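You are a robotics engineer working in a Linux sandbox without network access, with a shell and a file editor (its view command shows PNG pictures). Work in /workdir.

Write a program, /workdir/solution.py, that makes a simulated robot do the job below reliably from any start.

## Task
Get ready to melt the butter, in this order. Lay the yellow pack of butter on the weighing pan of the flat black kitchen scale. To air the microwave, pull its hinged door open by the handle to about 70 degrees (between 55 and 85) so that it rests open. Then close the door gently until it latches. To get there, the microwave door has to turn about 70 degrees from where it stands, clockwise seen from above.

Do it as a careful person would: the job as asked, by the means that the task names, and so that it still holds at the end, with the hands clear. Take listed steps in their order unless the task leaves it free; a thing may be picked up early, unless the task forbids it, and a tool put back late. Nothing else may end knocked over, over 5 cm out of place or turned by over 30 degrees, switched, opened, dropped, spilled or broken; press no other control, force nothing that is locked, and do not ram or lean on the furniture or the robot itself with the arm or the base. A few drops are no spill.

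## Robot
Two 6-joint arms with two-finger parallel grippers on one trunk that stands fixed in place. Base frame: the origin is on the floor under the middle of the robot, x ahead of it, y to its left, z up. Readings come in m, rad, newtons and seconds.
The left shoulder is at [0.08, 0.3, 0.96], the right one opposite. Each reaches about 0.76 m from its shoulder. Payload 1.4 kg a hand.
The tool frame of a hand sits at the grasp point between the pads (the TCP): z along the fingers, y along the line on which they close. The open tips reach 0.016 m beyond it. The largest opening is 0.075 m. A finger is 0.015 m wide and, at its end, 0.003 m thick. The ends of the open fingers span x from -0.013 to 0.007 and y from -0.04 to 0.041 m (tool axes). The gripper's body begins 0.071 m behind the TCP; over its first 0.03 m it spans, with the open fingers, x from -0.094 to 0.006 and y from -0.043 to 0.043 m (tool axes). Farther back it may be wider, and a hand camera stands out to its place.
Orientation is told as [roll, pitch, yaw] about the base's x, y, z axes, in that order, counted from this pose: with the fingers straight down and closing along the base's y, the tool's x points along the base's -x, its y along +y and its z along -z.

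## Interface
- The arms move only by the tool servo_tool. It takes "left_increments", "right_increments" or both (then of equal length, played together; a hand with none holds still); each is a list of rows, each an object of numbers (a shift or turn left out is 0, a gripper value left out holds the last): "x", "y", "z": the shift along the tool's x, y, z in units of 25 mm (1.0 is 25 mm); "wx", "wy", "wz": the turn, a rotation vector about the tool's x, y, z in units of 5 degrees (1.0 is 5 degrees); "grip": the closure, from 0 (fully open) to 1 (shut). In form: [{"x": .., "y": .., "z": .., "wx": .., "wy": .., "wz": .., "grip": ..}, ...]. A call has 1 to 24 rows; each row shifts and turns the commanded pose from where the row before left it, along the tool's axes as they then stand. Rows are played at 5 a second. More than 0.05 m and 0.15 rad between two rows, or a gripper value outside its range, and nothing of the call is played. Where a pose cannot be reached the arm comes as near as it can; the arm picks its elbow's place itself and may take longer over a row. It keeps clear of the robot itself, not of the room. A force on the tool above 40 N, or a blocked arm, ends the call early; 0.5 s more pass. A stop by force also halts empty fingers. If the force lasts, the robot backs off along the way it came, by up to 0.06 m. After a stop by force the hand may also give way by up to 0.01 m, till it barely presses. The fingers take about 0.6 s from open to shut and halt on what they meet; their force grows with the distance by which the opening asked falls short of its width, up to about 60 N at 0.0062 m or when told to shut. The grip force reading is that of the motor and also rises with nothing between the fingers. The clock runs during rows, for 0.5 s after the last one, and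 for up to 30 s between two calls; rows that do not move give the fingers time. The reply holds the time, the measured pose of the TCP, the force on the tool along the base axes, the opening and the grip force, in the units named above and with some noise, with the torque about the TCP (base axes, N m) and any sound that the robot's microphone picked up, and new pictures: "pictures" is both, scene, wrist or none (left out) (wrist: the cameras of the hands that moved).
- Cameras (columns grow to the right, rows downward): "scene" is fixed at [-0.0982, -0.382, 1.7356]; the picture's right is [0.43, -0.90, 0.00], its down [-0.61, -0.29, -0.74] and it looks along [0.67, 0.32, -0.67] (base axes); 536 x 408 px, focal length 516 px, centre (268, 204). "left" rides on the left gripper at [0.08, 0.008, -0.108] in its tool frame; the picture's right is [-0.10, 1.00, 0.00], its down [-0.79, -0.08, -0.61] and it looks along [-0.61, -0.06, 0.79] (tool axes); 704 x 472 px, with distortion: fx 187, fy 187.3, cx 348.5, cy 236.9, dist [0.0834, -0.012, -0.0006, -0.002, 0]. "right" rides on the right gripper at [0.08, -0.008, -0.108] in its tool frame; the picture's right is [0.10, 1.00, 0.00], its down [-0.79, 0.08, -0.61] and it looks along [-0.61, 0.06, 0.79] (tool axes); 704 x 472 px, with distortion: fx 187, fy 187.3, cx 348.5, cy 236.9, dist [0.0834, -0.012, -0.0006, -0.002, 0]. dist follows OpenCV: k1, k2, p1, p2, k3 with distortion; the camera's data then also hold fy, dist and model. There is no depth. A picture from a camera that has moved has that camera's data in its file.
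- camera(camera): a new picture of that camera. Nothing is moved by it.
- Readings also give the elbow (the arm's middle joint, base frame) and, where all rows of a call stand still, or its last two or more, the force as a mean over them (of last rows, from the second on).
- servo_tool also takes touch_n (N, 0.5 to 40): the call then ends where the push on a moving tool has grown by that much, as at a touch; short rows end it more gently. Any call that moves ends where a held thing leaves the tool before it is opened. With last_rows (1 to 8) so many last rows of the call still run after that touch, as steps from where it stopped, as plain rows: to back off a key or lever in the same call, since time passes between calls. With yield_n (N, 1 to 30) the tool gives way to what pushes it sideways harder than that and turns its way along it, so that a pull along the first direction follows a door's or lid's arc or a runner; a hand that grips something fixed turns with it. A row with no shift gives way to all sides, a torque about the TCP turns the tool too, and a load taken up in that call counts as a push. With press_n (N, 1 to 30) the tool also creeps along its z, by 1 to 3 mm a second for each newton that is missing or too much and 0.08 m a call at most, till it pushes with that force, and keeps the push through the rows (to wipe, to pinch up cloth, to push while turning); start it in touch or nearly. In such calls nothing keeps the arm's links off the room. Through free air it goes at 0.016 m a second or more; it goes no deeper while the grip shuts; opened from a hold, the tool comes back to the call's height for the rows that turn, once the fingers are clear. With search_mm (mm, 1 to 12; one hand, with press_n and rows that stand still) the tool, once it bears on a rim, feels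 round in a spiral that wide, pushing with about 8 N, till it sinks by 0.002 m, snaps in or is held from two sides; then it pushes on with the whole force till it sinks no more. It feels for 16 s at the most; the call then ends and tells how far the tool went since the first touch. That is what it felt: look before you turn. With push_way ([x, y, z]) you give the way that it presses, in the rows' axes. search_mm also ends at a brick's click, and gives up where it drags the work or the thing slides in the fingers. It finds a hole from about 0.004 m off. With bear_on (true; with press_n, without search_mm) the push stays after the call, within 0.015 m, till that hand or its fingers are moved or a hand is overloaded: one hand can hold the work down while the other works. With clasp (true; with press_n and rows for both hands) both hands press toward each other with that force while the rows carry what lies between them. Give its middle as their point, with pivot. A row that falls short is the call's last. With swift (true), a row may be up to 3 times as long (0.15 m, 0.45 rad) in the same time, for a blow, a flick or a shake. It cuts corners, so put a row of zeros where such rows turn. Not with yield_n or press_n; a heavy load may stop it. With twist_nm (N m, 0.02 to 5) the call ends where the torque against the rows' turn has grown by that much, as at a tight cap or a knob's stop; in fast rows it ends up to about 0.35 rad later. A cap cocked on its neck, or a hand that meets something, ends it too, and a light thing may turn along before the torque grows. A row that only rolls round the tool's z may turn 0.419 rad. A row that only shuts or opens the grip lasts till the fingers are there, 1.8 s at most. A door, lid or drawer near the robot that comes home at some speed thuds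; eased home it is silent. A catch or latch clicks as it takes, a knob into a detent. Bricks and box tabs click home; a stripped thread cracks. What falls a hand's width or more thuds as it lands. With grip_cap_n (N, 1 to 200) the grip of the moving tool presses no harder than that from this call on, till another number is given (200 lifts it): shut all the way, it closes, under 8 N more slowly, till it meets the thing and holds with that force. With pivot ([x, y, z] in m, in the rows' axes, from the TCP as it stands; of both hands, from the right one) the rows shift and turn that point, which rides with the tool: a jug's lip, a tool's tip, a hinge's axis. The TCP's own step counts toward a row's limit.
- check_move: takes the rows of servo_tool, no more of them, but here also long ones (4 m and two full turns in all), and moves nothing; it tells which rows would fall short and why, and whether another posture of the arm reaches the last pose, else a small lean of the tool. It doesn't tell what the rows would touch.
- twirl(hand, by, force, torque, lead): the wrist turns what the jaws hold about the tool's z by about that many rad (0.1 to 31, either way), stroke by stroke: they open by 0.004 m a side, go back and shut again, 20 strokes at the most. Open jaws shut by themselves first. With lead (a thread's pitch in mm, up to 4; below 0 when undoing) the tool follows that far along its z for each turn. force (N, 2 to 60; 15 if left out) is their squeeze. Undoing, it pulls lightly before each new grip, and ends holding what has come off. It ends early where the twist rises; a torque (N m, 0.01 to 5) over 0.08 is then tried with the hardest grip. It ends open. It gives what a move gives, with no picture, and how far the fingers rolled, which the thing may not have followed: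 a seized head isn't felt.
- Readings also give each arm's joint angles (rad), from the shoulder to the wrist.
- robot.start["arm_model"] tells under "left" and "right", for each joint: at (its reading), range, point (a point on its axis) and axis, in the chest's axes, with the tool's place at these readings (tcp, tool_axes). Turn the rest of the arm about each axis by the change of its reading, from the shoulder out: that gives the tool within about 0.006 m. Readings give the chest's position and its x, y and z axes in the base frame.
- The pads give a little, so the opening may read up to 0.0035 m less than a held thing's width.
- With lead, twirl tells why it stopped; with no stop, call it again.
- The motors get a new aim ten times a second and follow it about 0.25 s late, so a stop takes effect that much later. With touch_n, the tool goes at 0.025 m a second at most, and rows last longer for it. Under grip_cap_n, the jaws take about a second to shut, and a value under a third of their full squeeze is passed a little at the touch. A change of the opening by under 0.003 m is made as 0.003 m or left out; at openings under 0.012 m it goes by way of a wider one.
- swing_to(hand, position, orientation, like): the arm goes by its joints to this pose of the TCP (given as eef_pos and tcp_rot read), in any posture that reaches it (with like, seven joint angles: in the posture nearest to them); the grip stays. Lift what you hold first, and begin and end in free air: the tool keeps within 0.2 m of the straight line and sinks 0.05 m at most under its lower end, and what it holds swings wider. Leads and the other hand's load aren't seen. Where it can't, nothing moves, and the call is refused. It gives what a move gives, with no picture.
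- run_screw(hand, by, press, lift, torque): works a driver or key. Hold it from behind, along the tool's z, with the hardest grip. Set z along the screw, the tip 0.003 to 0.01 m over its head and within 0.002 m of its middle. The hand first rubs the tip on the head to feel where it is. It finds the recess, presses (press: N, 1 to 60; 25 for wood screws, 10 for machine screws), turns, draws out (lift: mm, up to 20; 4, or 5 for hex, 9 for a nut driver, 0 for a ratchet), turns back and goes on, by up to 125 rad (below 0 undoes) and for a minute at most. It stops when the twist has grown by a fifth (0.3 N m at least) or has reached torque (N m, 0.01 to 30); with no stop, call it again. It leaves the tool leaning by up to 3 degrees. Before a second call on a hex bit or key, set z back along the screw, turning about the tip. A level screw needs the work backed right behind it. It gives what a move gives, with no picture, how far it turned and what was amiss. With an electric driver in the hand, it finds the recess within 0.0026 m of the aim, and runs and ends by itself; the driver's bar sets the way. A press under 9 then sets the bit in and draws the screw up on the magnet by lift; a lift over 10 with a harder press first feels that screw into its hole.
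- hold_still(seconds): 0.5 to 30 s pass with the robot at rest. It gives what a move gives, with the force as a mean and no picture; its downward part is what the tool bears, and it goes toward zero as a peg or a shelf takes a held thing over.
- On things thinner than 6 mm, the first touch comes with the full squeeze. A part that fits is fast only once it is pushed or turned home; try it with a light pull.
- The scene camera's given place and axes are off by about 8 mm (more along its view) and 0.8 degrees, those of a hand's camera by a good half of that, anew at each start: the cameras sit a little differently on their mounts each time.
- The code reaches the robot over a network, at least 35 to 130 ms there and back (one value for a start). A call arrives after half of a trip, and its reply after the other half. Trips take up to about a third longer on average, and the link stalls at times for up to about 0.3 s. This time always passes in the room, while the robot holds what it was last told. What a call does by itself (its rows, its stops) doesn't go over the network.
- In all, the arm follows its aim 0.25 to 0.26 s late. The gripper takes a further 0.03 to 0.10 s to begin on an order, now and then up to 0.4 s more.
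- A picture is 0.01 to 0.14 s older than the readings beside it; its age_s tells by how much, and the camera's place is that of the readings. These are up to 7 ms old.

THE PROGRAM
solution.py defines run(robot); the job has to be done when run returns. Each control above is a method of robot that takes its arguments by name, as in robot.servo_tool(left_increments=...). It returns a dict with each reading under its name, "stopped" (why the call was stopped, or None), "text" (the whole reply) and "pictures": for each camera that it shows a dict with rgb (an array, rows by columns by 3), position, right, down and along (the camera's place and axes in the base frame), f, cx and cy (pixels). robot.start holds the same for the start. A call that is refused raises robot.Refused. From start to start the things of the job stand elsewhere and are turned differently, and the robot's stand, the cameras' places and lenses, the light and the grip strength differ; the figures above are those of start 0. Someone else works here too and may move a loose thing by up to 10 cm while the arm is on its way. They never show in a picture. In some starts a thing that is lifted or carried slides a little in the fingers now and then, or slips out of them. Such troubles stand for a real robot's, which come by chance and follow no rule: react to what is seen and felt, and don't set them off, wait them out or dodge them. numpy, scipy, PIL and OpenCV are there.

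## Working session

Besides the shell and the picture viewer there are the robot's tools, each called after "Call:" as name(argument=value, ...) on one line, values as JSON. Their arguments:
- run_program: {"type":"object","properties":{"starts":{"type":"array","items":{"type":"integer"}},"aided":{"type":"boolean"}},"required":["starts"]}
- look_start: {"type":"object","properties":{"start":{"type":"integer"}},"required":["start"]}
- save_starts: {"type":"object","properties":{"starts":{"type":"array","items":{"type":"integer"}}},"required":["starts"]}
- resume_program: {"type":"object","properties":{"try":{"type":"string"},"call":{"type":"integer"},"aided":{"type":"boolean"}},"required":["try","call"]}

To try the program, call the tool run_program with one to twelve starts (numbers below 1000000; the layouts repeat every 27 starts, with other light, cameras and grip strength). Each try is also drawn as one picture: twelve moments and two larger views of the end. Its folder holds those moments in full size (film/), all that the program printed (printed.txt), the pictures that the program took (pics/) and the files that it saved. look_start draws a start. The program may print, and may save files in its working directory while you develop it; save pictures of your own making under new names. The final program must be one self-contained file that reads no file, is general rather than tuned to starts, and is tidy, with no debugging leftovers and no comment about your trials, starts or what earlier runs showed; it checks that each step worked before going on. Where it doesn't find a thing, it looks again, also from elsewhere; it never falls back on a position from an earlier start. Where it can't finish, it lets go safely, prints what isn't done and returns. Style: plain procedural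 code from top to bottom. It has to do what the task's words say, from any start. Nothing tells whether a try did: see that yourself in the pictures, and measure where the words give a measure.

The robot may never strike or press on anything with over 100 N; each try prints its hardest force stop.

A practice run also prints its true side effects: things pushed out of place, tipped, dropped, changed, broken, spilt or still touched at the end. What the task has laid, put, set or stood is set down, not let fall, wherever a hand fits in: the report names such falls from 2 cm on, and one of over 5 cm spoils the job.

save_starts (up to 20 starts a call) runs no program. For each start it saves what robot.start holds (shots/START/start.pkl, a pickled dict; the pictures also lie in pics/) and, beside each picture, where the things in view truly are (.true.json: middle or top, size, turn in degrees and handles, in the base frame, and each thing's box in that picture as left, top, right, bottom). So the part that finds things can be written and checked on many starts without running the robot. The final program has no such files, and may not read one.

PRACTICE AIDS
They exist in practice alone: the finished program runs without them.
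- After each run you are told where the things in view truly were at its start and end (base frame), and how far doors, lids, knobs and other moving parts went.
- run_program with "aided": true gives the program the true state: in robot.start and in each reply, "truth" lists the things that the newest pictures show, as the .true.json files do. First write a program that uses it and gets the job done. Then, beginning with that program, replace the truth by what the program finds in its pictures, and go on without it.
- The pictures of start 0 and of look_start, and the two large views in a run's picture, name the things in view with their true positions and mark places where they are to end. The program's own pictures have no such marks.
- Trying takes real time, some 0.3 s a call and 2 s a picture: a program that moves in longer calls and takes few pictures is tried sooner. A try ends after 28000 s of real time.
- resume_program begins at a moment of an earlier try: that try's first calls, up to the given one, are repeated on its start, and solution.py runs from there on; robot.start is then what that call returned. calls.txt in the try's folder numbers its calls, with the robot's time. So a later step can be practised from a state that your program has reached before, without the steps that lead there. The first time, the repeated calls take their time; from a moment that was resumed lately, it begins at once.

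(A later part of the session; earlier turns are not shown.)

```bash
cd /workdir; wc -l src/*.py; cat build.sh; cat src/c_move.py
```

```text
  201 src/a_shapes.py
  407 src/b_see.py
  154 src/c_move.py
  252 src/d_butter.py
   56 src/dev.py
  137 src/e_door.py
   26 src/x_run.py
   13 src/x_survey.py
 1246 total
cd /workdir; cat src/a_shapes.py src/b_see.py src/c_move.py src/d_butter.py src/e_door.py src/x_run.py src/dev.py > solution.py
# ---------------------------------------------------------------- reach and clearance

IMPOSSIBLE = 100  # the cost of a pose that collides or is out of reach


def posture(hand, poses):
    """For tool poses: the reach to spare, the least turn left in a joint, and points on the arm."""
    up = np.array([0, 0, 1.0])
    side, forward = poses[:, :3, 0], poses[:, :3, 2]
    wrist = poses[:, :3, 3] - OFFSET * side - HAND * forward
    out = (wrist - SHOULDER[hand]) * (1, 1, 0)
    out /= norm(out, axis=1, keepdims=True)

    def raised(angle):
        return np.cos(angle)[:, None] * out + np.sin(angle)[:, None] * up

    pitch = np.arctan2(forward[:, 2], (forward * out).sum(1))
    swing = np.arcsin(np.clip((forward * np.cross(up, out)).sum(1), -1, 1))
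    under = raised(pitch - np.pi / 2)
    roll = np.arctan2((side * np.cross(forward, under)).sum(1), (side * under).sum(1))
    shoulder, bend = SHOULDER[hand] + 0.02 * out, wrist - WRIST * raised(pitch)
    span = bend - shoulder
    length = norm(span, axis=1)
    fold = np.arccos(np.clip((length ** 2 - UPPER_ARM ** 2 - FOREARM ** 2) / (2 * UPPER_ARM * FOREARM), -1, 1))
    lift = (np.arctan2(span[:, 2], (span * out).sum(1))
            + np.arctan2(FOREARM * np.sin(fold), UPPER_ARM + FOREARM * np.cos(fold)))
    elbow = shoulder + UPPER_ARM * raised(lift)
    slack = np.min([1.536 - abs(lift - fold - pitch - 0.24), 1.536 - abs(swing), 2.059 - abs(roll),
                    2.81 - fold, 3.1 - lift, lift + 0.48], 0)
    crook = elbow + 0.06 * raised(lift - fold + 1.33)
    links = [(shoulder + elbow) / 2, elbow, *np.linspace(crook, bend, 8), wrist, wrist - 0.055 * under]
    return UPPER_ARM + FOREARM - length, slack, np.stack(links, 1)


def gap_to(boxes, centres, radii):
    """The least gap between the boxes and each set of balls."""
    points = centres.reshape(-1, 3)
    least = np.full(len(points), 1.0)
    for pose, low, high in boxes:
        local = place(inv(pose), points).T
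        beyond = np.maximum(np.array(low)[:, None] - local, local - np.array(high)[:, None])
        least = np.minimum(least, norm(np.maximum(beyond, 0), axis=0) + np.minimum(beyond.max(0), 0))
    return (least.reshape(centres.shape[:-1]) - radii).min(-1)


def room_for(job, hand, poses, balls, boxes):
    """For true tool poses: the gap to the nearest box, and the reach to spare (both in metres;
    a joint near its stop counts as little reach)."""
    shape, poses = poses.shape[:-2], poses.reshape(-1, 4, 4)
    reach, slack, links = posture(hand, poses @ inv(job.pose[hand]))
    reach = np.minimum(reach, 0.15 * slack)
    near = reach > -0.02
    centres = np.concatenate([place(poses[near], balls[:, :3]), links[near]], 1)
    gap = np.full(len(poses), -0.05)
    gap[near] = gap_to(boxes, centres, np.append(balls[:, 3], LINK_RADII))
    return gap.reshape(shape), reach.reshape(shape)


def strain(gap, reach, wanted):
    """A cost that grows as the gap falls under the wanted one, or the reach runs out."""
    return ((np.maximum(wanted - gap, 0) / 0.004) ** 2 + (np.maximum(0.02 - reach, 0) / 0.012) ** 2
            + IMPOSSIBLE * ((gap < 0) | (reach < 0)))


def laden(job, hand):
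    """The balls of a hand as it is, with the butter if it holds that."""
    balls = hand_balls(job.reading[hand + "_width"])
    if job.held is None:
        return balls
    return np.vstack([balls, np.column_stack([place(job.held, BUTTER_BALLS[:, :3]), BUTTER_BALLS[:, 3]])])


# ---------------------------------------------------------------- moving

def play(job, hand, rows, **options):
    """Play rows, and tell whether they ran to their end with the arm touching nothing."""
    before = tool(job, hand)
    for first in range(0, len(rows), 24):
        job.reading = job.robot.servo_tool(**{hand + "_increments": rows[first:first + 24]}, **options)
        job.heard += job.reading["text"]
        hindered = job.reading["stopped"] or re.search(hand + ".* (leant on|out of reach)", job.reading["text"])
        if hindered:
            break
    distance, angle = apart(before, tool(job, hand))
    doubt(job, hand, np.sqrt(min(1, distance / 0.15 + angle / 40)) * np.array([.0035] * 3 + [.6, 1, .6]))
    if job.held is not None:
        job.pose["butter"] = tool(job, hand) @ job.held
    return not hindered


def follow(job, hand, goals, speed=0.1, **options):
    """Move the true tool through the goals on straight lines."""
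    rows, last = [], read_tool(job, hand)
    for goal in goals:
        goal = goal @ inv(job.pose[hand])
        distance, angle = apart(last, goal)
        for pose in between(last, goal, int(max(5 * distance / speed, angle / (50 * speed))) + 1):
            step = untwist(inv(last) @ pose) / ([0.025] * 3 + [5] * 3)
            rows.append(dict(zip(("x", "y", "z", "wx", "wy", "wz"), step.tolist())))
            last = pose
    return play(job, hand, rows, **options)


def settle(job, hand, goal, within):
    """The soft joints stop short of their aim: make up for it in small moves."""
    for _ in range(5):
        distance, angle = apart(tool(job, hand), goal)
        if distance < within and angle < 1.5:
            return True
        if distance > 0.03 or not follow(job, hand, [goal], 0.04):
            return False
    return apart(tool(job, hand), goal)[0] < 3 * within


def set_opening(job, hand, width, **options):
    play(job, hand, [{"grip": float(1 - width / OPEN)}, {}, {}], **options)
    return job.reading[hand + "_width"]


def exposure(job, poses):
    """By how much the held butter would be too high or too near the counter's edge, if it fell."""
    butter = inv(pose_of(job, "microwave")) @ poses @ job.held
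    return np.maximum(WORKTOP[0][1] + 0.04 - butter[..., 1, 3], butter[..., 2, 3] - COUNTER - 0.046)


def travel(job, hand, goal):
    """Go to the goal by two waypoints that keep the arm clear. The butter is carried low."""
    start, carrying = tool(job, hand), job.held is not None
    balls, boxes = laden(job, hand), solids(job, ["butter"] if carrying else [])
    end_gaps, end_reach = room_for(job, hand, np.array([start, goal]), balls, boxes)
    spread = np.array([.04, .04, .008, 0, 0, 15] if carrying else [.05, .05, .05, 10, 10, 15])
    plain, detour = between(start, goal, 3)[:2], np.zeros((1, 2, 6))
    for scatter, count in ((0, 1), (1, 60), (1, 60), (.5, 60), (.5, 60), (.25, 60)):
        detours = np.vstack([detour, detour + scatter * spread * job.rng.normal(size=(count, 2, 6))])
        ways = frame(plain[:, :3, 3]) @ twist(detours) @ frame(axes=plain[:, :3, :3])
        stops = np.concatenate([np.broadcast_to(start, (len(ways), 1, 4, 4)), ways,
                                np.broadcast_to(goal, (len(ways), 1, 4, 4))], 1)
        path = between(stops[:, :-1], stops[:, 1:], 8).reshape(len(ways), -1, 4, 4)
        gap, reach = room_for(job, hand, path, balls, boxes)
        wanted = np.min([end_gaps[0] + 0.15 * apart(start, path)[0], end_gaps[1] + 0.15 * apart(goal, path)[0]], 0)
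        lack = np.maximum(np.minimum(wanted, 0.014 if carrying else 0.04) - gap, min(0.015, *end_reach) - reach).max(1)
        if carrying:
            lack = np.maximum(lack, exposure(job, path).max(1) - max(0, exposure(job, start)))
        best = np.argmin(40 * np.maximum(lack, 0) + 0.05 * ((detours / np.maximum(spread, 1e-6)) ** 2).sum((1, 2)) ** 0.5)
        detour = detours[best:best + 1]
        if lack[best] < 0.002:
            break
    job.last_travel = lack[best], gap[best].min(), reach[best].min(), end_gaps
    if (end_gaps[1] < -0.003 or gap[best].min() < min(0.004, *(end_gaps - 0.003))
            or reach[best].min() < min(0, end_reach[0]) - 0.005):
        raise RuntimeError(f"the {hand} arm has no clear way")
    return follow(job, hand, [*ways[best], goal], 0.07 if carrying else 0.12) and settle(job, hand, goal, 0.005)
```

```bash
cd /workdir; cat src/e_door.py src/x_run.py src/dev.py
```

```text
# ---------------------------------------------------------------- the door

# Neither arm reaches the handle all along its arc, so the door changes hands on the way.
HANDOVER, AIRING = 27, 70
PAST_SHUT = -1  # an aim that eases the door into its latch
BAR_OPENING = 0.034
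BAR_GRIP = 40  # newtons
SWAY = 0.012  # how far the free hand may get above or below its aim
PARKED = {"right": FRONT_VIEWS[0], "left": shift(.28, .22, .88) @ aim(-20, 10)}


def find_door(job, hand):
    """Measure the door's angle with this hand's camera, or else with the others."""
    for camera in (hand, "scene", "left" if hand == "right" else "right"):
        if look(job, camera, "door"):
            return door_angle(job)
    raise RuntimeError("the door is not to be seen")


def on_bar(job, angle, grip):
    """The tool at the handle with the door at that angle. It keeps its heading all along the arc."""
    return pose_of(job, "microwave") @ turn("z", -angle) @ shift(*BAR[:2]) @ turn("z", angle) @ grip


def drawn_back(poses, distance):
    """Tool poses moved back from the upright bar, on the level."""
    return frame(-distance * poses[..., :3, 2] * (1, 1, 0)) @ poses


def choose_bar_grip(job, hand, target):
    """The grip on the bar, and the angle at or a little short of the target, with the most room."""
    yaw, pitch, height, short = grid(np.arange(-20, 66, 3), (0, 6, 12, 18), (1.025, 1.045, 1.065, 1.09),
                                     (0, .004, .008))
    grips = shift(z=height) @ aim(90 + yaw, 90 + pitch) @ shift(z=-short)
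    ends = np.arange(60, target + 1, 2) if target == AIRING else np.array([target])
    angles = np.append(np.linspace(door_angle(job), ends[0], 4)[:-1], ends)

    def cost_at(angle, stages):
        poses = np.stack([shift(z=up) @ drawn_back(on_bar(job, angle, grips), back) for back, up in stages])
        boxes = solids(copy_of(job, door=turn("z", -angle)), ["handle"])
        return strain(*room_for(job, hand, poses, hand_balls(BAR_OPENING), boxes), 0.012).max(0)

    held = np.array([cost_at(angle, [(0, 0)]) for angle in angles])
    free = np.array([cost_at(angle, grid((0, .05, .1), (-SWAY, SWAY)).T) for angle in (angles[0], *ends)])
    cost = np.maximum.accumulate(held)[3:] + (free[0] + free[1:]) / 2 + (target - ends[:, None]) / 4
    cost += pitch / 15 + short / 0.006 + abs(height - BAR[2]) / 0.06
    end, best = np.unravel_index(cost.argmin(), cost.shape)
    job.last_grip = [v[best] for v in (yaw, pitch, height, short)], ends[end], held[:, best], free[0][best], free[1 + end][best], cost.min()
    return grips[best], ends[end]


def within_reach(job, hand, grip, target):
    """The grip, made shallower where the arm would else be stretched straight and might lock."""
    ends = on_bar(job, np.array([door_angle(job), target or PAST_SHUT]), grip)
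    spare = posture(hand, ends @ inv(job.pose[hand]))[0].min()
    return grip @ shift(z=min(0, spare - 0.005))


def holds_bar(job, hand):
    return abs(job.reading[hand + "_width"] - BAR_WIDTH) < 0.005


def take_bar(job, hand, planned, target):
    """Come to the handle in stages, with a look before each. Gives the grip it is held in, or None."""
    if not travel(job, hand, drawn_back(on_bar(job, door_angle(job), planned), 0.1)):
        return None
    for back in (0.045, 0):
        angle = find_door(job, hand)
        grip = within_reach(job, hand, planned, target)
        goal = drawn_back(on_bar(job, angle, grip), back)
        set_opening(job, hand, BAR_OPENING)
        if not (follow(job, hand, [goal], 0.05) and settle(job, hand, goal, 0.003)):
            return None
    set_opening(job, hand, 0, grip_cap_n=BAR_GRIP)
    return grip if holds_bar(job, hand) else None


def lead_door(job, hand, grip, target, speed):
    """Lead the gripped handle along its arc. Note where the door has got to, and how far the arm lags."""
    start = door_angle(job)
    arc = on_bar(job, np.linspace(start, target, int(abs(target - start) / 2.5) + 2)[1:], grip)
    went = follow(job, hand, arc, speed) and holds_bar(job, hand)
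    job.lag = went * (job.lag + untwist(inv(tool(job, hand)) @ arc[-1]))
    x, y, _ = place(inv(pose_of(job, "microwave")) @ tool(job, hand) @ inv(grip), [(0, 0, grip[2, 3])])[0]
    assume(job, "door", turn("z", np.degrees(np.arctan2(y, x) - np.arctan2(BAR[1], BAR[0]))), [0] * 5 + [1])
    return went


def swing_door(job, hand, target):
    """Take the door by its handle, turn it to the target angle, let go and see where it stands."""
    planned, target = choose_bar_grip(job, hand, target)
    way = 1 if target > max(0, door_angle(job)) else -1
    job.lag, job.heard = np.zeros(6), ""
    grip = take_bar(job, hand, planned, target)
    if grip is not None and lead_door(job, hand, grip, target - 4 * way, 0.04):
        for _ in range(5):
            went = lead_door(job, hand, grip, target or PAST_SHUT, 0.015)
            if "click" in job.heard or (went and target and way * (target - door_angle(job)) < 0.7):
                break
            if not went:
                lead_door(job, hand, grip, door_angle(job) - 2 * way, 0.015)
                break
        # The strained arm would fling the door on: relax it before the fingers open.
        follow(job, hand, [tool(job, hand) @ twist(-job.lag)], 0.04)
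    set_opening(job, hand, BAR_OPENING)
    follow(job, hand, [drawn_back(tool(job, hand), 0.09)], 0.05)
    set_opening(job, hand, OPEN)
    find_door(job, hand)


def air_microwave(job):
    fit_mount(job, photograph(job, "left"))
    for _ in range(7):
        if door_angle(job) < HANDOVER - 5:
            swing_door(job, "right", HANDOVER)
            continue
        travel(job, "right", PARKED["right"])
        swing_door(job, "left", AIRING)
        first = door_angle(job)
        job.robot.hold_still(seconds=4)
        if abs(find_door(job, "left") - first) < 2 and 57 < door_angle(job) < 83:
            return
    raise RuntimeError("the door does not rest open")


def shut_microwave(job):
    for _ in range(7):
        if door_angle(job) > HANDOVER + 5:
            swing_door(job, "left", HANDOVER)
            continue
        travel(job, "left", PARKED["left"])
        swing_door(job, "right", 0)
        if "click" in job.heard and abs(door_angle(job)) < 1.2:
            return
    raise RuntimeError("the door was not heard to latch")


# ---------------------------------------------------------------- the job

def let_go(job):
    """Put down or release whatever the hands hold, and draw them back from it."""
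    if job.held is not None:
        set_butter_down(job)
    for hand in ("right", "left"):
        if job.reading[hand + "_width"] < OPEN - 0.005:
            set_opening(job, hand, BAR_OPENING)
            follow(job, hand, [tool(job, hand) @ shift(z=-0.06)], 0.05)


def run(robot):
    job = new_job(robot)
    to_do = ["lay the butter on the scale", "open the microwave's door", "shut the door"]
    try:
        find_microwave(job)
        for step in (weigh_butter, air_microwave, shut_microwave):
            step(job)
            to_do.pop(0)
        to_do.append("see that the butter is still on the pan")
        weigh_butter(job)
        print("Done: the butter is on the scale, and the microwave is aired and latched.")
    except (RuntimeError, robot.Refused) as trouble:
        let_go(job)
        print(f"Not done: {'; '.join(to_do)} ({trouble}).")


# ================================================================ development only
import pickle as _pk, time as _tm
np.set_printoptions(legacy='1.25', precision=4, suppress=True, linewidth=200)
_LOG = []
_DBG = []
def _p(*a): _DBG.append(' '.join(map(str, a)))
class _Rec:
    def __init__(s, r): s._r = r; s.start = r.start; s.Refused = r.Refused; _LOG.append(('start', {}, r.start))
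    def __getattr__(s, k):
        f = getattr(s._r, k)
        def g(**kw):
            r = f(**kw); _LOG.append((k, kw, r))
            if k == 'servo_tool' and 'pictures' not in kw:
                h = 'left' if 'left_increments' in kw else 'right'
                t = r['text']; snd = [l for l in t.split('\n') if not l.startswith(('time', 'left', 'right', 'chest'))]
                _p('  #%d t%.1f %s %drows' % (len(_LOG) - 1, r['time'], h, len(kw[h + '_increments'])), np.array(r[h + '_eef_pos']), 'F', r[h + '_force'], 'w', r[h + '_width'], r[h + '_grip_force'], r['stopped'] or '', *[l for l in snd if not l.startswith('stops so far')])
            return r
        return g
_fit0 = fit
def _fmt(job, n):
    P = pose_of(job, n)
    if n in ('right', 'left'): return '%s err %s %s mount %s' % (n, (untwist(job.pose[n])[:3] * 1000).round(1), untwist(job.pose[n])[3:].round(1), (untwist(job.pose[n + ' camera'])[:3] * 1000).round(1))
    if n == 'door': return 'door %.1f' % door_angle(job)
    return '%s %s %.1f' % (n, P[:3, 3], heading(P)) + (' tilt %.0f' % np.degrees(np.arccos(min(1, P[2, 2]))) if n == 'butter' else '')
def fit(job, view, parts, count=1000, **k):
    t = _tm.time(); ok = _fit0(job, view, parts, count, **k)
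    _p('  #%d fit %s %s %d/%d chi %.0f %.1fs' % (len(_LOG) - 1, view.name, 'ok' if ok else 'NO', job.last_fit[1], job.last_fit[0], job.last_fit[2], _tm.time() - t), *[_fmt(job, n) for n in parts], _fmt(job, view.name) if 'microwave' in parts and view.name != 'scene' else '')
    return ok
_settle0 = settle
def settle(job, hand, goal, within=0.002):
    global follow
    f0 = follow
    def f(*a, **k):
        _p('     settle off', (untwist(inv(goal) @ tool(job, hand)) * ([1000] * 3 + [1] * 3)).round(1)); return f0(*a, **k)
    follow = f
    try: ok = _settle0(job, hand, goal, within)
    finally: follow = f0
    _p('     settled', ok, within, (untwist(inv(goal) @ tool(job, hand)) * ([1000] * 3 + [1] * 3)).round(1)); return ok
_cbg = choose_bar_grip
def choose_bar_grip(job, hand, target):
    r = _cbg(job, hand, target); _p('   bar grip', hand, job.last_grip); return r
_cg = choose_grip
def choose_grip(job):
    try: return _cg(job)
    finally: _p('   butter grip', getattr(job, 'last_grip', None))
_cd = choose_touch
def choose_touch(job, drag):
    try: return _cd(job, drag)
    finally: _p('   butter drag', getattr(job, 'last_grip', None))
_run0 = run
def run(robot):
    try: _run0(_Rec(robot))
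    finally:
        if type(robot).__name__ != 'R': _pk.dump(_LOG, open('log.pkl', 'wb')); open('dbg.txt', 'w').write('\n'.join(_DBG) + '\n')
```

```bash
cd /workdir; cat src/a_shapes.py
```

```text
"""Lay the butter on the scale, air the microwave, and shut its door again.

Poses are 4x4 matrices in the base frame, in metres and degrees. The things are found by
fitting their outlines to the pictures. The same fit tells how far each hand truly lies from
its readings, so all moves are planned for the true hand.
"""
import itertools
import re
from types import SimpleNamespace

import cv2
import numpy as np
from numpy.linalg import inv, norm
from scipy.ndimage import map_coordinates
from scipy.spatial.transform import Rotation


# ---------------------------------------------------------------- poses

def frame(origin=(0, 0, 0), axes=np.eye(3)):
    origin, axes = np.asarray(origin, float), np.asarray(axes, float)
    pose = np.zeros(np.broadcast_shapes(origin.shape[:-1], axes.shape[:-2]) + (4, 4))
    pose[..., :3, :3], pose[..., :3, 3], pose[..., 3, 3] = axes, origin, 1
    return pose


def shift(x=0, y=0, z=0):
    return frame(np.stack(np.broadcast_arrays(x, y, z), -1))


def twist(step):
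    """The pose for a shift and a rotation vector (degrees), six numbers in all."""
    step = np.asarray(step, float)
    axes = Rotation.from_rotvec(step[..., 3:].reshape(-1, 3), degrees=True).as_matrix()
    return frame(step[..., :3], axes.reshape(step.shape[:-1] + (3, 3)))


def untwist(pose):
    spin = Rotation.from_matrix(pose[..., :3, :3].reshape(-1, 3, 3)).as_rotvec(degrees=True)
    return np.concatenate([pose[..., :3, 3], spin.reshape(pose.shape[:-2] + (3,))], -1)


def turn(axis, angle):
    return twist(np.multiply.outer(angle, np.eye(6)[3 + "xyz".index(axis)]))


def heading(pose):
    return np.degrees(np.arctan2(pose[..., 1, 0], pose[..., 0, 0]))


def place(pose, points):
    return np.asarray(points) @ np.swapaxes(pose[..., :3, :3], -1, -2) + pose[..., None, :3, 3]


def between(start, goal, count):
    """Evenly spaced poses after start, up to and with goal."""
    shares = np.arange(1, count + 1)[:, None] / count
    return start[..., None, :, :] @ twist(untwist(inv(start) @ goal)[..., None, :] * shares)


def apart(one, other):
    """The distance and the angle between two poses."""
    step = untwist(inv(one) @ other)
    return norm(step[..., :3], axis=-1), norm(step[..., 3:], axis=-1)


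def aim(yaw, tilt):
    """A tool whose fingers are raised by tilt from straight down, toward the heading yaw."""
    return turn("z", yaw) @ turn("y", 180 - np.asarray(tilt))


def grid(*choices):
    return np.array(list(itertools.product(*choices)), float).T


# ---------------------------------------------------------------- shapes

EITHER = (0, 0, 0)


def edge(start, end, inward, count, faces=((0, -1, 0), EITHER)):
    """Samples of an edge: a point, one along the edge, one on its dark side (the point itself
    if either side may be the darker), and the normals of the two faces that meet there.
    The edge shows where just one of them is seen."""
    start, end, inward = (np.array(v, float) for v in (start, end, inward))
    points = np.linspace(start, end, count + 2)[1:-1]
    ahead = points + 0.001 * (end - start) / norm(end - start)
    inside = points + 0.001 * np.sign(inward)
    return np.stack(np.broadcast_arrays(points, ahead, inside, *np.array(faces, float)), 1)


def dark_panel(left, right, low, high, y, across, up, seen_from=(0, -1, 0)):
    faces = (seen_from, EITHER)
    return np.concatenate([edge((left, y, low), (right, y, low), (0, 0, 1), across, faces),
                           edge((left, y, high), (right, y, high), (0, 0, -1), across, faces),
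                           edge((left, y, low), (left, y, high), (1, 0, 0), up, faces),
                           edge((right, y, low), (right, y, high), (-1, 0, 0), up, faces)])


def bar_edges():
    """The handle's round bar, as a prism with eight faces."""
    corners = place(turn("z", np.arange(0, 360, 45)), [(1, 0, 0), (1, -.414, 0), (1, .414, 0)])
    return np.concatenate([edge(BAR + .0056 * out - (0, 0, .09), BAR + .0056 * out + (0, 0, .09), EITHER, 12, faces)
                           for out, *faces in corners])


def box_edges(low, high, axes, spacing, corner):
    """The edges of a box that run along the given axes, short of its rounded corners."""
    middle, half, edges = np.add(low, high) / 2, np.subtract(high, low) / 2, []
    for axis, (a, b) in itertools.product(axes, itertools.product((-1, 1), repeat=2)):
        along, one, other = np.roll(np.eye(3), -axis, 0) * [[1], [a], [b]]
        centre, reach = middle + (one + other) * half, along * (half - corner)
        edges.append(edge(centre - reach, centre + reach, -one - other,
                          round(2 * half[axis] / spacing), (one, other)))
    return np.concatenate(edges)


def finger_edges(hand):
    """The outline of the open fingers as their own camera sees it."""
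    lines = [((-.0065, -.0375, .0108), (-.0164, -.0375, -.0004), -1, 4),
             ((-.0164, -.0375, -.0004), (-.0332, -.0375, -.0293), -1, 9),
             ((-.0087, .0375, .0121), (-.018, .0375, .002), 1, 4),
             ((-.018, .0375, .002), (-.0436, .0375, -.0362), 1, 9)]
    for side in (-1, 1):
        lines += [((.004, side * .0433, .0054), (.004, side * .0452, -.0052), -side, 4),
                  ((.004, side * .047, -.012), (.004, side * .0593, -.041), -side, 10)]
    edges = np.concatenate([edge(a, b, (0, dark, 0), count, ((1, 0, 0), (0, 0, 0)))
                            for a, b, dark, count in lines])
    return edges * (1, 1 if hand == "right" else -1, 1)


COUNTER = 0.91
OPEN, FINGERTIP = 0.075, 0.016  # the widest opening, and how far the tips reach beyond the TCP

# The microwave's frame: origin on the floor under the hinge, x to the right along its front,
# y into it. The door's frame is the same, turned about the hinge.
DISPLAY = np.array([0.431, 0, 1.1585])
BAR = np.array([0.3465, -0.0385, 1.061])
BAR_WIDTH = 0.012
CASE = ((-.005, .03, .9), (.486, .4, 1.2))
PANEL = ((.375, 0, .9), (.486, .1, 1.2))
DIAL = ((.41, -.024, 1.045), (.453, 0, 1.089))
KEYS = ((.393, -.005, .95), (.47, 0, .968))
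SLAB = ((-.005, 0, .92), (.372, .03, 1.2))
HANDLE = ((.341, -.044, .97), (.353, -.032, 1.153))
POSTS = [((.342, -.04, z - .005), (.352, 0, z + .005)) for z in (.991, 1.131)]
WORKTOP = ((-.1, -.198, 0), (2, .5, COUNTER))
OVEN_FRONT = ((-.1, -.26, 0), (2, 0, .85))
WALL = ((-1, -2, 0), (-.073, 1, 2))
SHELF = ((-.1, -2, 1.185), (.187, -.475, 1.5))
BRACKET = [((-.1, -.62, low), (front, -.59, 1.2))
           for front, low in ((.135, 1.172), (.095, 1.155), (.05, 1.11), (0, 1.06))]
CUPBOARD = ((-.1, .08, 1.36), (1, .5, 2))

# The scale and the butter have their origin in the middle of their underside.
SCALE = ((-.085, -.11, 0), (.085, .11, .018))
TARE = ((.044, -.096, .018), (.064, -.076, .021))
PAN = np.array([0, 0.018, 0.018])
BUTTER = ((-.05, -.031, 0), (.05, .031, .04))

PANEL_EDGES = np.concatenate([dark_panel(.3895, .4725, 1.1425, 1.176, 0, 8, 4),
                              dark_panel(.3937, .4244, .9512, .967, -.0014, 5, 3),
                              dark_panel(.4377, .4685, .9512, .967, -.0014, 5, 3),
                              edge((.3772, .001, .93), (.3772, .001, 1.19), (-1, 0, 0), 16)])
# Seen at a grazing angle, the window mirrors the room and has no dark outline.
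WINDOW_EDGES = dark_panel(.0434, .3188, .972, 1.1564, 0, 20, 14, seen_from=(-.3, -1, 0))
DOOR_EDGES = np.concatenate([WINDOW_EDGES, bar_edges()]
                            + [edge((0, .001, z), (.371, .001, z), EITHER, 12) for z in (.9243, 1.1984)])
END_FACE = ((1, 0, 0), EITHER)
OPEN_DOOR_EDGES = np.concatenate(
    [DOOR_EDGES] + [edge((.371, y, .925), (.371, y, 1.198), EITHER, 20, END_FACE) for y in (.0008, .0288)]
    + [edge((.371, 0, z), (.371, .029, z), EITHER, 3, END_FACE) for z in (.9243, 1.1984)])
LCD_FACE = ((0, 0, 1), (0, 0, 0))
SCALE_EDGES = np.concatenate(
    [box_edges((-.084, -.1085, .01), (.084, .1085, .0165), (0, 1), .014, .012)]
    + [edge((-.03, y, .018), (.03, y, .018), (0, out, 0), 6, LCD_FACE)
       for y, out in ((-.0972, -1), (-.073, 1))]
    + [edge((x, -.0972, .018), (x, -.073, .018), (x, 0, 0), 3, LCD_FACE) for x in (-.03, .03)])
BUTTER_EDGES = box_edges((-.0492, -.0302, .0008), (.0492, .0302, .0392), (0, 1, 2), .0045, .002)

# The arm: shoulder, link lengths, and the offset of the TCP from the roll axis.
SHOULDER = {"right": np.array([0.06, -0.3, 0.96]), "left": np.array([0.06, 0.3, 0.96])}
UPPER_ARM, FOREARM, WRIST, HAND, OFFSET = 0.264, 0.2522, 0.074, 0.1665, 0.044
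LINK_RADII = np.array([.05, .06, .065, .065, .063, .058, .054, .05, .047, .045, .04, .04])


def hand_balls(width):
    """Balls (x, y, z, radius) that fill the camera, the gripper's body and the fingers."""
    balls = [(.087, 0, -.117, .022), (.05, 0, -.12, .012), (.015, 0, -.122, .012),
             (-.044, 0, -.12, .034)]
    balls += [(x, y, -.086, .016) for x in (-.006, -.044, -.082) for y in (-.031, 0, .031)]
    for z, back, radius in ((.013, -.004, .003), (0, -.016, .0035), (-.012, -.024, .005),
                            (-.026, -.033, .008), (-.042, -.05, .011), (-.062, -.094, .0125)):
        for x in np.linspace(back + radius, .007 - radius, int((.007 - back) / radius / 2.5) + 1):
            balls += [(x, side * (width / 2 + radius), z, radius) for side in (-1, 1)]
    return np.array(balls)


BUTTER_BALLS = grid(np.linspace(-.042, .042, 6), (-.023, 0, .023), (.008, .032), (.008,)).T
```

```bash
cd /workdir; cat src/d_butter.py
```

```text
# ---------------------------------------------------------------- looking around

FRONT_VIEWS = [shift(.37, -.3, 1.14) @ aim(0, 75), shift(.33, -.25, 1.15) @ aim(20, 78),
               shift(.35, -.38, 1.15) @ aim(-15, 78)]
COUNTER_VIEWS = [shift(.38, -.33, 1.09) @ aim(0, 30), shift(.42, -.2, 1.09) @ aim(15, 35),
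                 shift(.36, -.42, 1.09) @ aim(-25, 30)]


def find_microwave(job):
    start = tool(job, "right")
    follow(job, "right", [shift(z=max(0, 1 - start[2, 3])) @ start])
    for viewpoint in FRONT_VIEWS:
        follow(job, "right", [viewpoint])
        if look(job, "right", "microwave"):
            return
    raise RuntimeError("the microwave is not to be seen")


def survey_counter(job):
    """Look for the scale and the butter from one viewpoint after the other."""
    missing = ["scale", "butter"]
    for viewpoint in COUNTER_VIEWS:
        travel(job, "right", viewpoint)
        for camera in ("right", "scene"):
            look(job, camera, *missing)
            missing = [name for name in missing if name not in job.seen]
            if not missing:
                return
    raise RuntimeError(f"the {missing[0]} is not to be seen")


# ---------------------------------------------------------------- the butter

LIFT = 0.016  # of the butter's underside over the counter, when it is taken
CARRY_HEIGHT = 0.024  # and over the pan, when it gets there
BUTTER_GRIP = 30  # newtons
PRESS_DEPTH = 0.04  # the soft arm presses with a few newtons when its aim lies this far under the fingertips
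AWKWARD = 11  # the cost of a grip beyond which the butter is rather drawn nearer first


def backed_off(poses, share=1.0):
    return shift(z=0.03 * share) @ poses @ shift(z=-0.06 * share)


def handling_cost(job, poses, lift):
    """What it costs the arm to come to these tool poses at the butter, to lift it, or to leave it."""
    stages = np.stack([poses, lift @ poses, backed_off(poses, 0.5), backed_off(poses)])
    gap, reach = room_for(job, "right", stages, hand_balls(OPEN), solids(job, ["butter"]))
    return strain(gap.min(0), reach.min(0), 0.012)


def clear_of_keys(job):
    """The shift that takes the butter off the microwave's front, so that it can be lifted."""
    front = pose_of(job, "microwave")
    x, y, _ = place(inv(front) @ job.pose["butter"], BUTTER_BALLS[:, :3]).T
    return shift(*-front[:3, 1] * np.max(y + 0.033, initial=0, where=x < PANEL[1][0] + 0.015))


def laying_choices(job, grips):
    """Butter poses on the pan, and what each costs the arm with each of the grips."""
    x, y, yaw = grid((-.008, 0, .008), (-.012, 0), np.arange(0, 360, 15))
    lying = job.pose["scale"] @ shift(PAN[0] + x, PAN[1] + y, PAN[2]) @ turn("z", yaw)
    return lying, handling_cost(job, lying @ grips[:, None], shift(z=CARRY_HEIGHT)) + np.hypot(x, y) / 0.015


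def grip_choices(tilts, offsets, heights):
    """Grips (tool poses in the butter's frame), the same once the shut fingers have squared the
    butter up, and how awkward each is in itself."""
    end, lean, skew, tilt, along, height = grid((0, 180), (-7, 0, 7), np.arange(-14, 15, 7), tilts, offsets, heights)
    middle = shift(along, 0, height) @ aim(0, tilt)
    grips = turn("z", end) @ shift(along, 0, height) @ turn("z", skew) @ turn("x", lean) @ aim(0, tilt)
    balls = hand_balls(OPEN)
    beside = gap_to([(frame(), *BUTTER)], place(grips, balls[:, :3]), balls[:, 3])
    cost = ((np.maximum(0.005 - beside, 0) / 0.0015) ** 2 + abs(lean) / 5 + abs(skew) / 6
            + (along / 0.015) ** 2 + 50 * height + ((tilt - 35) / 40) ** 2)
    fair = cost < AWKWARD
    return grips[fair], (turn("z", end) @ middle)[fair], cost[fair]


def choose_grip(job):
    """The grip that suits both taking and laying best, the same grip squared up, and its cost."""
    grips, squared, cost = grip_choices(np.arange(-20, 71, 5), np.arange(-.03, .02, .0075), (.024, .029, .034))
    cost += handling_cost(job, job.pose["butter"] @ grips, shift(z=LIFT) @ clear_of_keys(job))
    order = cost.argsort()
    few = order[np.sort(np.unique(squared[order].round(4), axis=0, return_index=True)[1])[:60]]
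    total = cost[few] + laying_choices(job, squared[few])[1].min(1)
    best = few[total.argmin()]
    job.last_grip = untwist(inv(squared[best]) @ grips[best])[3:].round(), squared[best][:3, 3], np.degrees(np.arccos(-squared[best][2, 2])).round(), cost[best], total.min() - cost[best]
    return grips[best], squared[best], total.min()


def choose_drag(job):
    """The shift along the counter that brings the butter to where it is easy to take."""
    x, y = grid(np.arange(-.12, .13, .02), np.arange(-.12, .13, .02))
    way = between(job.pose["butter"], shift(x, y) @ job.pose["butter"], 3)
    gap_now, gap = (gap_to(solids(job, ["butter", "room"]), place(poses, BUTTER_BALLS[:, :3]), BUTTER_BALLS[:, 3])
                    for poses in (job.pose["butter"], way))
    inset = (inv(pose_of(job, "microwave")) @ way[:, -1])[:, 1, 3] - WORKTOP[0][1]
    free = (inset > 0.055) & (gap.min(1) > min(gap_now, 0.01) - 0.001)
    grips, _, awkwardness = grip_choices((10, 30, 45, 55), (-.0075, .0075), (.032,))
    cost = strain(gap[:, -1], 1, 0.02) + abs(np.hypot(x, y) - 0.04) / 0.04 + 10 * IMPOSSIBLE * ~free
    cost[free] += (awkwardness + handling_cost(job, way[free, -1:] @ grips, shift(z=LIFT))).min(1)
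    job.last_grip = x[cost.argmin()], y[cost.argmin()], cost.min()
    if cost.min() > IMPOSSIBLE:
        raise RuntimeError("there is no place where the hand can take the butter")
    return shift(x, y)[cost.argmin()]


def choose_touch(job, drag):
    """The tool pose that sets the shut fingertips on the butter's top, with room for the drag."""
    along, yaw, tilt, roll = grid(np.arange(-.03, .04, .01), np.arange(-50, 71, 10), np.arange(20, 76, 5),
                                  np.arange(-75, 76, 25))
    tips = (job.pose["butter"] @ shift(along, 0, BUTTER[1][2]))[:, :3, 3]
    poses = frame(tips) @ aim(yaw, tilt) @ turn("z", roll) @ shift(z=-FINGERTIP)
    stages = np.stack([shift(z=0.03) @ poses, poses, drag @ poses, shift(z=0.03) @ drag @ poses])
    gap, reach = room_for(job, "right", stages, hand_balls(0), solids(job, ["butter"]))
    cost = strain(gap.min(0), reach.min(0), 0.02) + (along / 0.02) ** 2 + (tilt / 60) ** 2 + abs(roll) / 60
    job.last_grip = job.last_grip, [round(v[cost.argmin()], 3) for v in (along, yaw, tilt, roll, gap.min(0), reach.min(0), cost)]
    if cost.min() > IMPOSSIBLE:
        raise RuntimeError("the butter lies out of the hand's reach")
    return poses[cost.argmin()]


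def still_there(job, planned):
    """Look at the butter, and tell whether it lies about where the move was planned for."""
    seen = look(job, "right", "butter")
    distance, angle = apart(planned, job.pose["butter"])
    return seen and distance < 0.012 and angle < 8


def drag_butter(job):
    """Press the shut fingertips on the butter and draw it over the counter."""
    planned, drag = job.pose["butter"], choose_drag(job)
    on_top = choose_touch(job, drag)
    set_opening(job, "right", 0, grip_cap_n=BUTTER_GRIP)
    if travel(job, "right", shift(z=0.03) @ on_top) and still_there(job, planned):
        over = shift(z=0.012) @ job.pose["butter"] @ inv(planned) @ on_top
        if follow(job, "right", [over], 0.04) and settle(job, "right", over, 0.004):
            pressed = shift(z=-0.012 - PRESS_DEPTH) @ over
            follow(job, "right", [pressed, drag @ pressed, drag @ over], 0.04)
            assume(job, "butter", drag @ job.pose["butter"], [.012, .012, .001, 0, 0, 12])
        above = shift(z=0.03) @ tool(job, "right")
        follow(job, "right", [above], 0.05)
        settle(job, "right", above, 0.01)


def holds_butter(job):
    return job.held is not None and 0.052 < job.reading["right_width"] < 0.07


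def level_at(job, height):
    """The tool pose that holds the butter level where it is, with its underside at that height."""
    butter = tool(job, "right") @ job.held
    return shift(*butter[:2, 3], height) @ turn("z", heading(butter)) @ inv(job.held)


def set_butter_down(job):
    """Lower the butter onto what is under it, open the fingers and draw back."""
    ground = job.pose["scale"][2, 3] + PAN[2] * rests_on_scale(job, job.pose["butter"][:3, 3])
    for _ in range(3):
        if holds_butter(job) and job.pose["butter"][2, 3] > ground + 0.001:
            follow(job, "right", [level_at(job, ground - 0.002)], 0.02)
    job.held = None
    set_opening(job, "right", OPEN)
    follow(job, "right", [backed_off(tool(job, "right"))], 0.06)
    x, y = job.pose["butter"][:2, 3]
    assume(job, "butter", shift(x, y, ground) @ turn("z", heading(job.pose["butter"])), [.005, .005, .002, 0, 0, 4])


def take_butter(job, grip, squared):
    """Come to the butter in stages, with a look before each, grip it and lift it a little."""
    planned = job.pose["butter"]
    if not travel(job, "right", backed_off(planned @ grip)):
        return False
    if job.reading["right_width"] < OPEN - 0.002:
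        set_opening(job, "right", OPEN)
    for share, within in ((0.5, 0.004), (0, 0.0025)):
        there = still_there(job, planned)
        goal = backed_off(job.pose["butter"] @ grip, share)
        if not (there and follow(job, "right", [goal], 0.05) and settle(job, "right", goal, within)):
            follow(job, "right", [backed_off(planned @ grip)], 0.06)
            return False
    set_opening(job, "right", 0, grip_cap_n=BUTTER_GRIP)
    job.held = inv(squared)
    job.pose["butter"] = tool(job, "right") @ job.held
    clear = clear_of_keys(job) @ tool(job, "right")
    lifted = shift(z=LIFT) @ clear
    if (holds_butter(job) and follow(job, "right", [shift(z=0.003) @ clear, lifted], 0.04)
            and settle(job, "right", lifted, 0.005) and holds_butter(job)):
        return True
    set_butter_down(job)
    return False


def off_pan(job):
    """How far the butter's underside is from the middle of the pan; a tilt counts too."""
    pose = shift(*-PAN) @ inv(job.pose["scale"]) @ job.pose["butter"]
    return max(norm(pose[:3, 3]), 0.2 * norm(pose[:2, 2]))


def look_at_butter(job):
    """Look at the butter and, when it is by the pan, at the scale too."""
    if off_pan(job) > 0.05:
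        return look(job, "right", "butter")
    return look(job, "right", "butter", "scale") or (job.seen >= {"butter"} and look(job, "scene", "scale"))


def beside_scale(job, goal):
    """The pose at the goal's height from which the held butter is to cross the scale's edge."""
    butter = job.pose["butter"]
    x, y, share = grid(np.arange(-.24, .25, .02), np.arange(-.24, .25, .02), (0, .5, 1))
    poses = shift(x, y) @ goal @ turn("z", share * heading(inv(goal) @ butter))
    stages = np.stack([poses, shift(z=LIFT - PAN[2] - CARRY_HEIGHT) @ poses]) @ inv(job.held)
    gap, reach = room_for(job, "right", stages, laden(job, "right"), solids(job, ["butter"]))
    cost = strain(gap.min(0), reach.min(0), 0.02) + IMPOSSIBLE * (exposure(job, stages[1]) > 0.01)
    return poses[np.argmin(cost + np.hypot(x, y) / 0.04 + apart(butter, poses)[0] / 0.06 + abs(share - 0.5))]


def lay_butter(job):
    """Carry the butter until the pictures show it over the pan, and set it down. As it may slide
    in the fingers, it crosses the scale's edge only once it is seen to hang high enough."""
    for _ in range(7):
        look_at_butter(job)
        butter = job.pose["butter"]
        lying, cost = laying_choices(job, inv(job.held)[None])
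        distance, angle = apart(butter, shift(z=CARRY_HEIGHT) @ lying)
        best = np.argmin(cost[0] + angle / 40 + distance / 0.05)
        if not holds_butter(job) or cost.min() > IMPOSSIBLE or (distance[best] < 0.009 and angle[best] < 10):
            break
        goal = shift(z=CARRY_HEIGHT) @ lying[best]
        if goal[2, 3] - butter[2, 3] > 0.008 and not rests_on_scale(job, butter[:3, 3]):
            goal = beside_scale(job, goal)
        if not travel(job, "right", goal @ inv(job.held)):
            break
    set_butter_down(job)


def weigh_butter(job):
    survey_counter(job)
    for _ in range(12):
        if off_pan(job) < 0.022:
            return
        grip, squared, cost = choose_grip(job)
        if cost > AWKWARD:
            drag_butter(job)
        elif take_butter(job, grip, squared):
            lay_butter(job)
        if not look_at_butter(job):
            survey_counter(job)
    raise RuntimeError("the butter does not come to lie on the pan")
```

```bash
cd /workdir; ls runs | tail -20; cat t51.py; cat t46.py; cat kinsim.py
```

```text
015_start71
015_start74
015_start75
015_start76
015_start77
015_start79
015_start80
016_start103
016_start119
016_start130
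016_start146
017_start11
018_start109
018_start111
018_start115
018_start116
018_start120
018_start124
018_start134
018_start157
"""left arm's least gap to shelf and bracket, by the readings"""
import pickle,sys,types,glob,numpy as np,solution as S
from plan import truth
BR=[((-.1,-.62,low),(front,-.59,1.2)) for front,low in ((.135,1.172),(.095,1.155),(.05,1.11),(0,1.06))]
o=[]
for f in sorted(glob.glob('runs/%s*/log.pkl'%sys.argv[1])):
    n=int(f.split('start')[1].split('/')[0]);M=truth(n%27)[0];log=pickle.load(open(f,'rb'))
    I=[i for i,(k,kw,r) in enumerate(log) if 'left_increments' in kw][1:]
    T=np.array([S.read_tool(types.SimpleNamespace(reading=log[i][2]),'left') for i in I]);L=S.posture('left',T)[2]
    gs,gb=[S.gap_to([(M,*b) for b in B],L,S.LINK_RADII) for B in([S.SHELF],BR)]
    lean=[i for i in I if 'leant' in log[i][2]['text']]
    o.append((n%27,'L%d(%d) %.0f/%.0f%s'%(n%27,n,gs.min()*1000,gb.min()*1000,' LEANT' if lean else '')))
    if lean: print(n,[(i,round(a*1000),round(b*1000)) for i,a,b in zip(I,gs,gb) if abs(i-lean[0])<10])
print('; '.join(t for _,t in sorted(o)))
import sys,numpy as np,solution as S,kinsim
for n in map(int,sys.argv[1:]):
    s=kinsim.Sim(n,100+n,0);job=s.world();job.reading=s.reply();T=S.tool(job,'left')
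    names=['CASE','PANEL','DIAL','KEYS','SLAB','P1','P2','HANDLE','WORKTOP','OVEN','WALL','SHELF','CUP']
    for nm,P in(('start',T),('parked',S.PARKED['left'])):
        print(n,nm,[(k,round(1000*float(S.room_for(job,'left',P[None],S.hand_balls(.075),[b])[0][0]))) for k,b in zip(names,S.solids(job)) if S.room_for(job,'left',P[None],S.hand_balls(.075),[b])[0][0]<.03],T[:3,3].round(3))
"""kinematic dry run of the whole program: true state in place of pictures"""
import numpy as np,pickle,sys,time,warnings;warnings.simplefilter("ignore")
import solution as S
from plan import truth
from scipy.spatial.transform import Rotation
inv=np.linalg.inv
class Sim:
    class Refused(Exception): pass
    def __init__(s,n,seed,move):
        s.rng=np.random.default_rng(seed);st=pickle.load(open(f'shots/{n}/start.pkl','rb'));st['text']='';st['stopped']=None
        s.start=st;s.M,s.B,s.K=truth(n);s.th=0;s.held=None;s.bar=None
        j=S.new_job(s);s.T={h:S.read_tool(j,h) for h in('left','right')};s.w={h:.075 for h in s.T}
        s.err={h:S.twist(s.rng.normal(size=6)*([.004]*3+[2.2]*3)) for h in s.T}
        s.worst={};s.phase='';s.maxth=0;s.calls=0
        if move:
            for _ in range(1000):
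                a=s.rng.uniform(0,6.3);B=S.shift(*(s.rng.uniform(.03,.1)*np.array([np.cos(a),np.sin(a)])))@s.B@S.turn('z',s.rng.uniform(-15,15))
                c=S.place(inv(s.M)@B,S.grid((-.05,0,.05),(-.031,0,.031),(0,)).T);k=S.place(inv(s.K)@B,S.grid((-.05,0,.05),(-.031,0,.031),(0,)).T)
                if c[:,1].min()>-.21 and not((c[:,0]<.495)&(c[:,1]>-.012)).any() and not((abs(k[:,0])<.09)&(abs(k[:,1])<.115)).any() and c[:,0].max()<.72: s.B=B;break
    def world(s):
        j=S.new_job(s);j.pose.update(microwave=s.M@S.shift(S.DISPLAY[0]),butter=s.B,scale=s.K,door=S.turn('z',-s.th),**s.err);j.found={'microwave','door','scale','butter'};return j
    def hold_still(s,**k): return s.reply()
    def reply(s,text=''):
        r={'text':text,'stopped':None,'time':0}
        for h,T in s.T.items(): r.update({h+'_eef_pos':T[:3,3].tolist(),h+'_tcp_rot':Rotation.from_matrix((T@inv(S.aim(0,0)))[:3,:3]).as_euler('xyz').tolist(),h+'_width':s.w[h],h+'_force':0,h+'_grip_force':0})
        return r
    def servo_tool(s,**k):
        h='left' if 'left_increments' in k else 'right';text='';s.calls+=1
        for i,row in enumerate(k[h+'_increments']):
            T0=s.T[h]
            s.T[h]=s.T[h]@S.twist(np.array([row.get(a,0) for a in('x','y','z','wx','wy','wz')])*([.025]*3+[5]*3));T=s.T[h]@s.err[h]
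            if s.w[h]<.001 and s.held is None:
                tip=(T@S.shift(z=.016))[2,3]
                if tip<.95:
                    s.B=S.shift(*(s.T[h]-T0)[:2,3])@s.B;T=S.shift(z=.95-tip)@T
            if 'grip' in row:
                s.w[h]=.075*(1-row['grip']);s.held=s.bar=None
                if row['grip']==1 and 'drag_butter' not in [f.f_code.co_name for f in frames()]:
                    if np.linalg.norm((inv(s.B)@T)[:3,3])<.07: s.w[h]=.0617;s.held=inv(T)@s.B
                    else: s.w[h]=.012;s.bar=inv(T)@s.M@S.turn('z',-s.th)@S.shift(*S.BAR[:2],T[2,3])
            if s.held is not None: s.B=T@s.held
            if s.bar is not None:
                x,y=(inv(s.M)@T@s.bar)[:2,3];th=max(0,np.degrees(np.arctan2(S.BAR[1],S.BAR[0])-np.arctan2(y,x)))
                if s.th>.3>=th: text='click'
                s.th=th;s.maxth=max(s.maxth,th)
            j=s.world();fn=[f.f_code.co_name for f in frames() if f.f_code.co_name in('travel','find_microwave','take_butter','set_butter_down','swing_door','drag_butter')][0]
            wo=['butter'] if s.held is not None or fn in('take_butter','set_butter_down','drag_butter') else ['handle'] if fn=='swing_door' else []
            g,r=S.room_for(j,h,T[None],S.hand_balls(s.w[h]),S.solids(j,wo));key=fn[:6]+h[0]
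            if s.held is not None and fn=='travel':
                key='carry';j.held=s.held;j.reading=s.reply();g,r=S.room_for(j,h,T[None],S.laden(j,h),S.solids(j,wo))
            o=s.worst.get(key,(1,1));s.worst[key]=(min(o[0],g[0]),min(o[1],r[0]))
        return s.reply(text)
def frames():
    f=sys._getframe()
    while f: yield f;f=f.f_back
def look(job,cam,*names):
    s=job.robot;s=getattr(s,'_r',s);w=s.world()
    for k in ('microwave','door',*names)+((cam,) if cam!='scene' and names else ()): job.pose[k]=w.pose[k];job.found.add(k)
    if job.held is not None and 'butter' in names: job.held=inv(S.tool(job,'right'))@s.B
    job.cov*=0;job.seen=set(names);return True
S.look=look;S.photograph=lambda *a:None;S.fit_mount=lambda *a:None
if __name__=='__main__':
    seed,move=int(sys.argv[1]),int(sys.argv[2])
    if move: S.air_microwave=S.shut_microwave=lambda j:None
    for n in map(int,sys.argv[3:]):
        s=Sim(n,seed*100+n,move);t=time.time();print(n,end=' ');S.print=lambda m:print(m[:4] if m[0]=='D' else m,end=' ')
        S._run0(s);print('th %.0f calls %d'%(s.maxth,s.calls),' '.join('%s %.0f/%.0f'%(k,v[0]*1000,v[1]*1000) for k,v in s.worst.items()),'%.0fs'%(time.time()-t),flush=True)
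```

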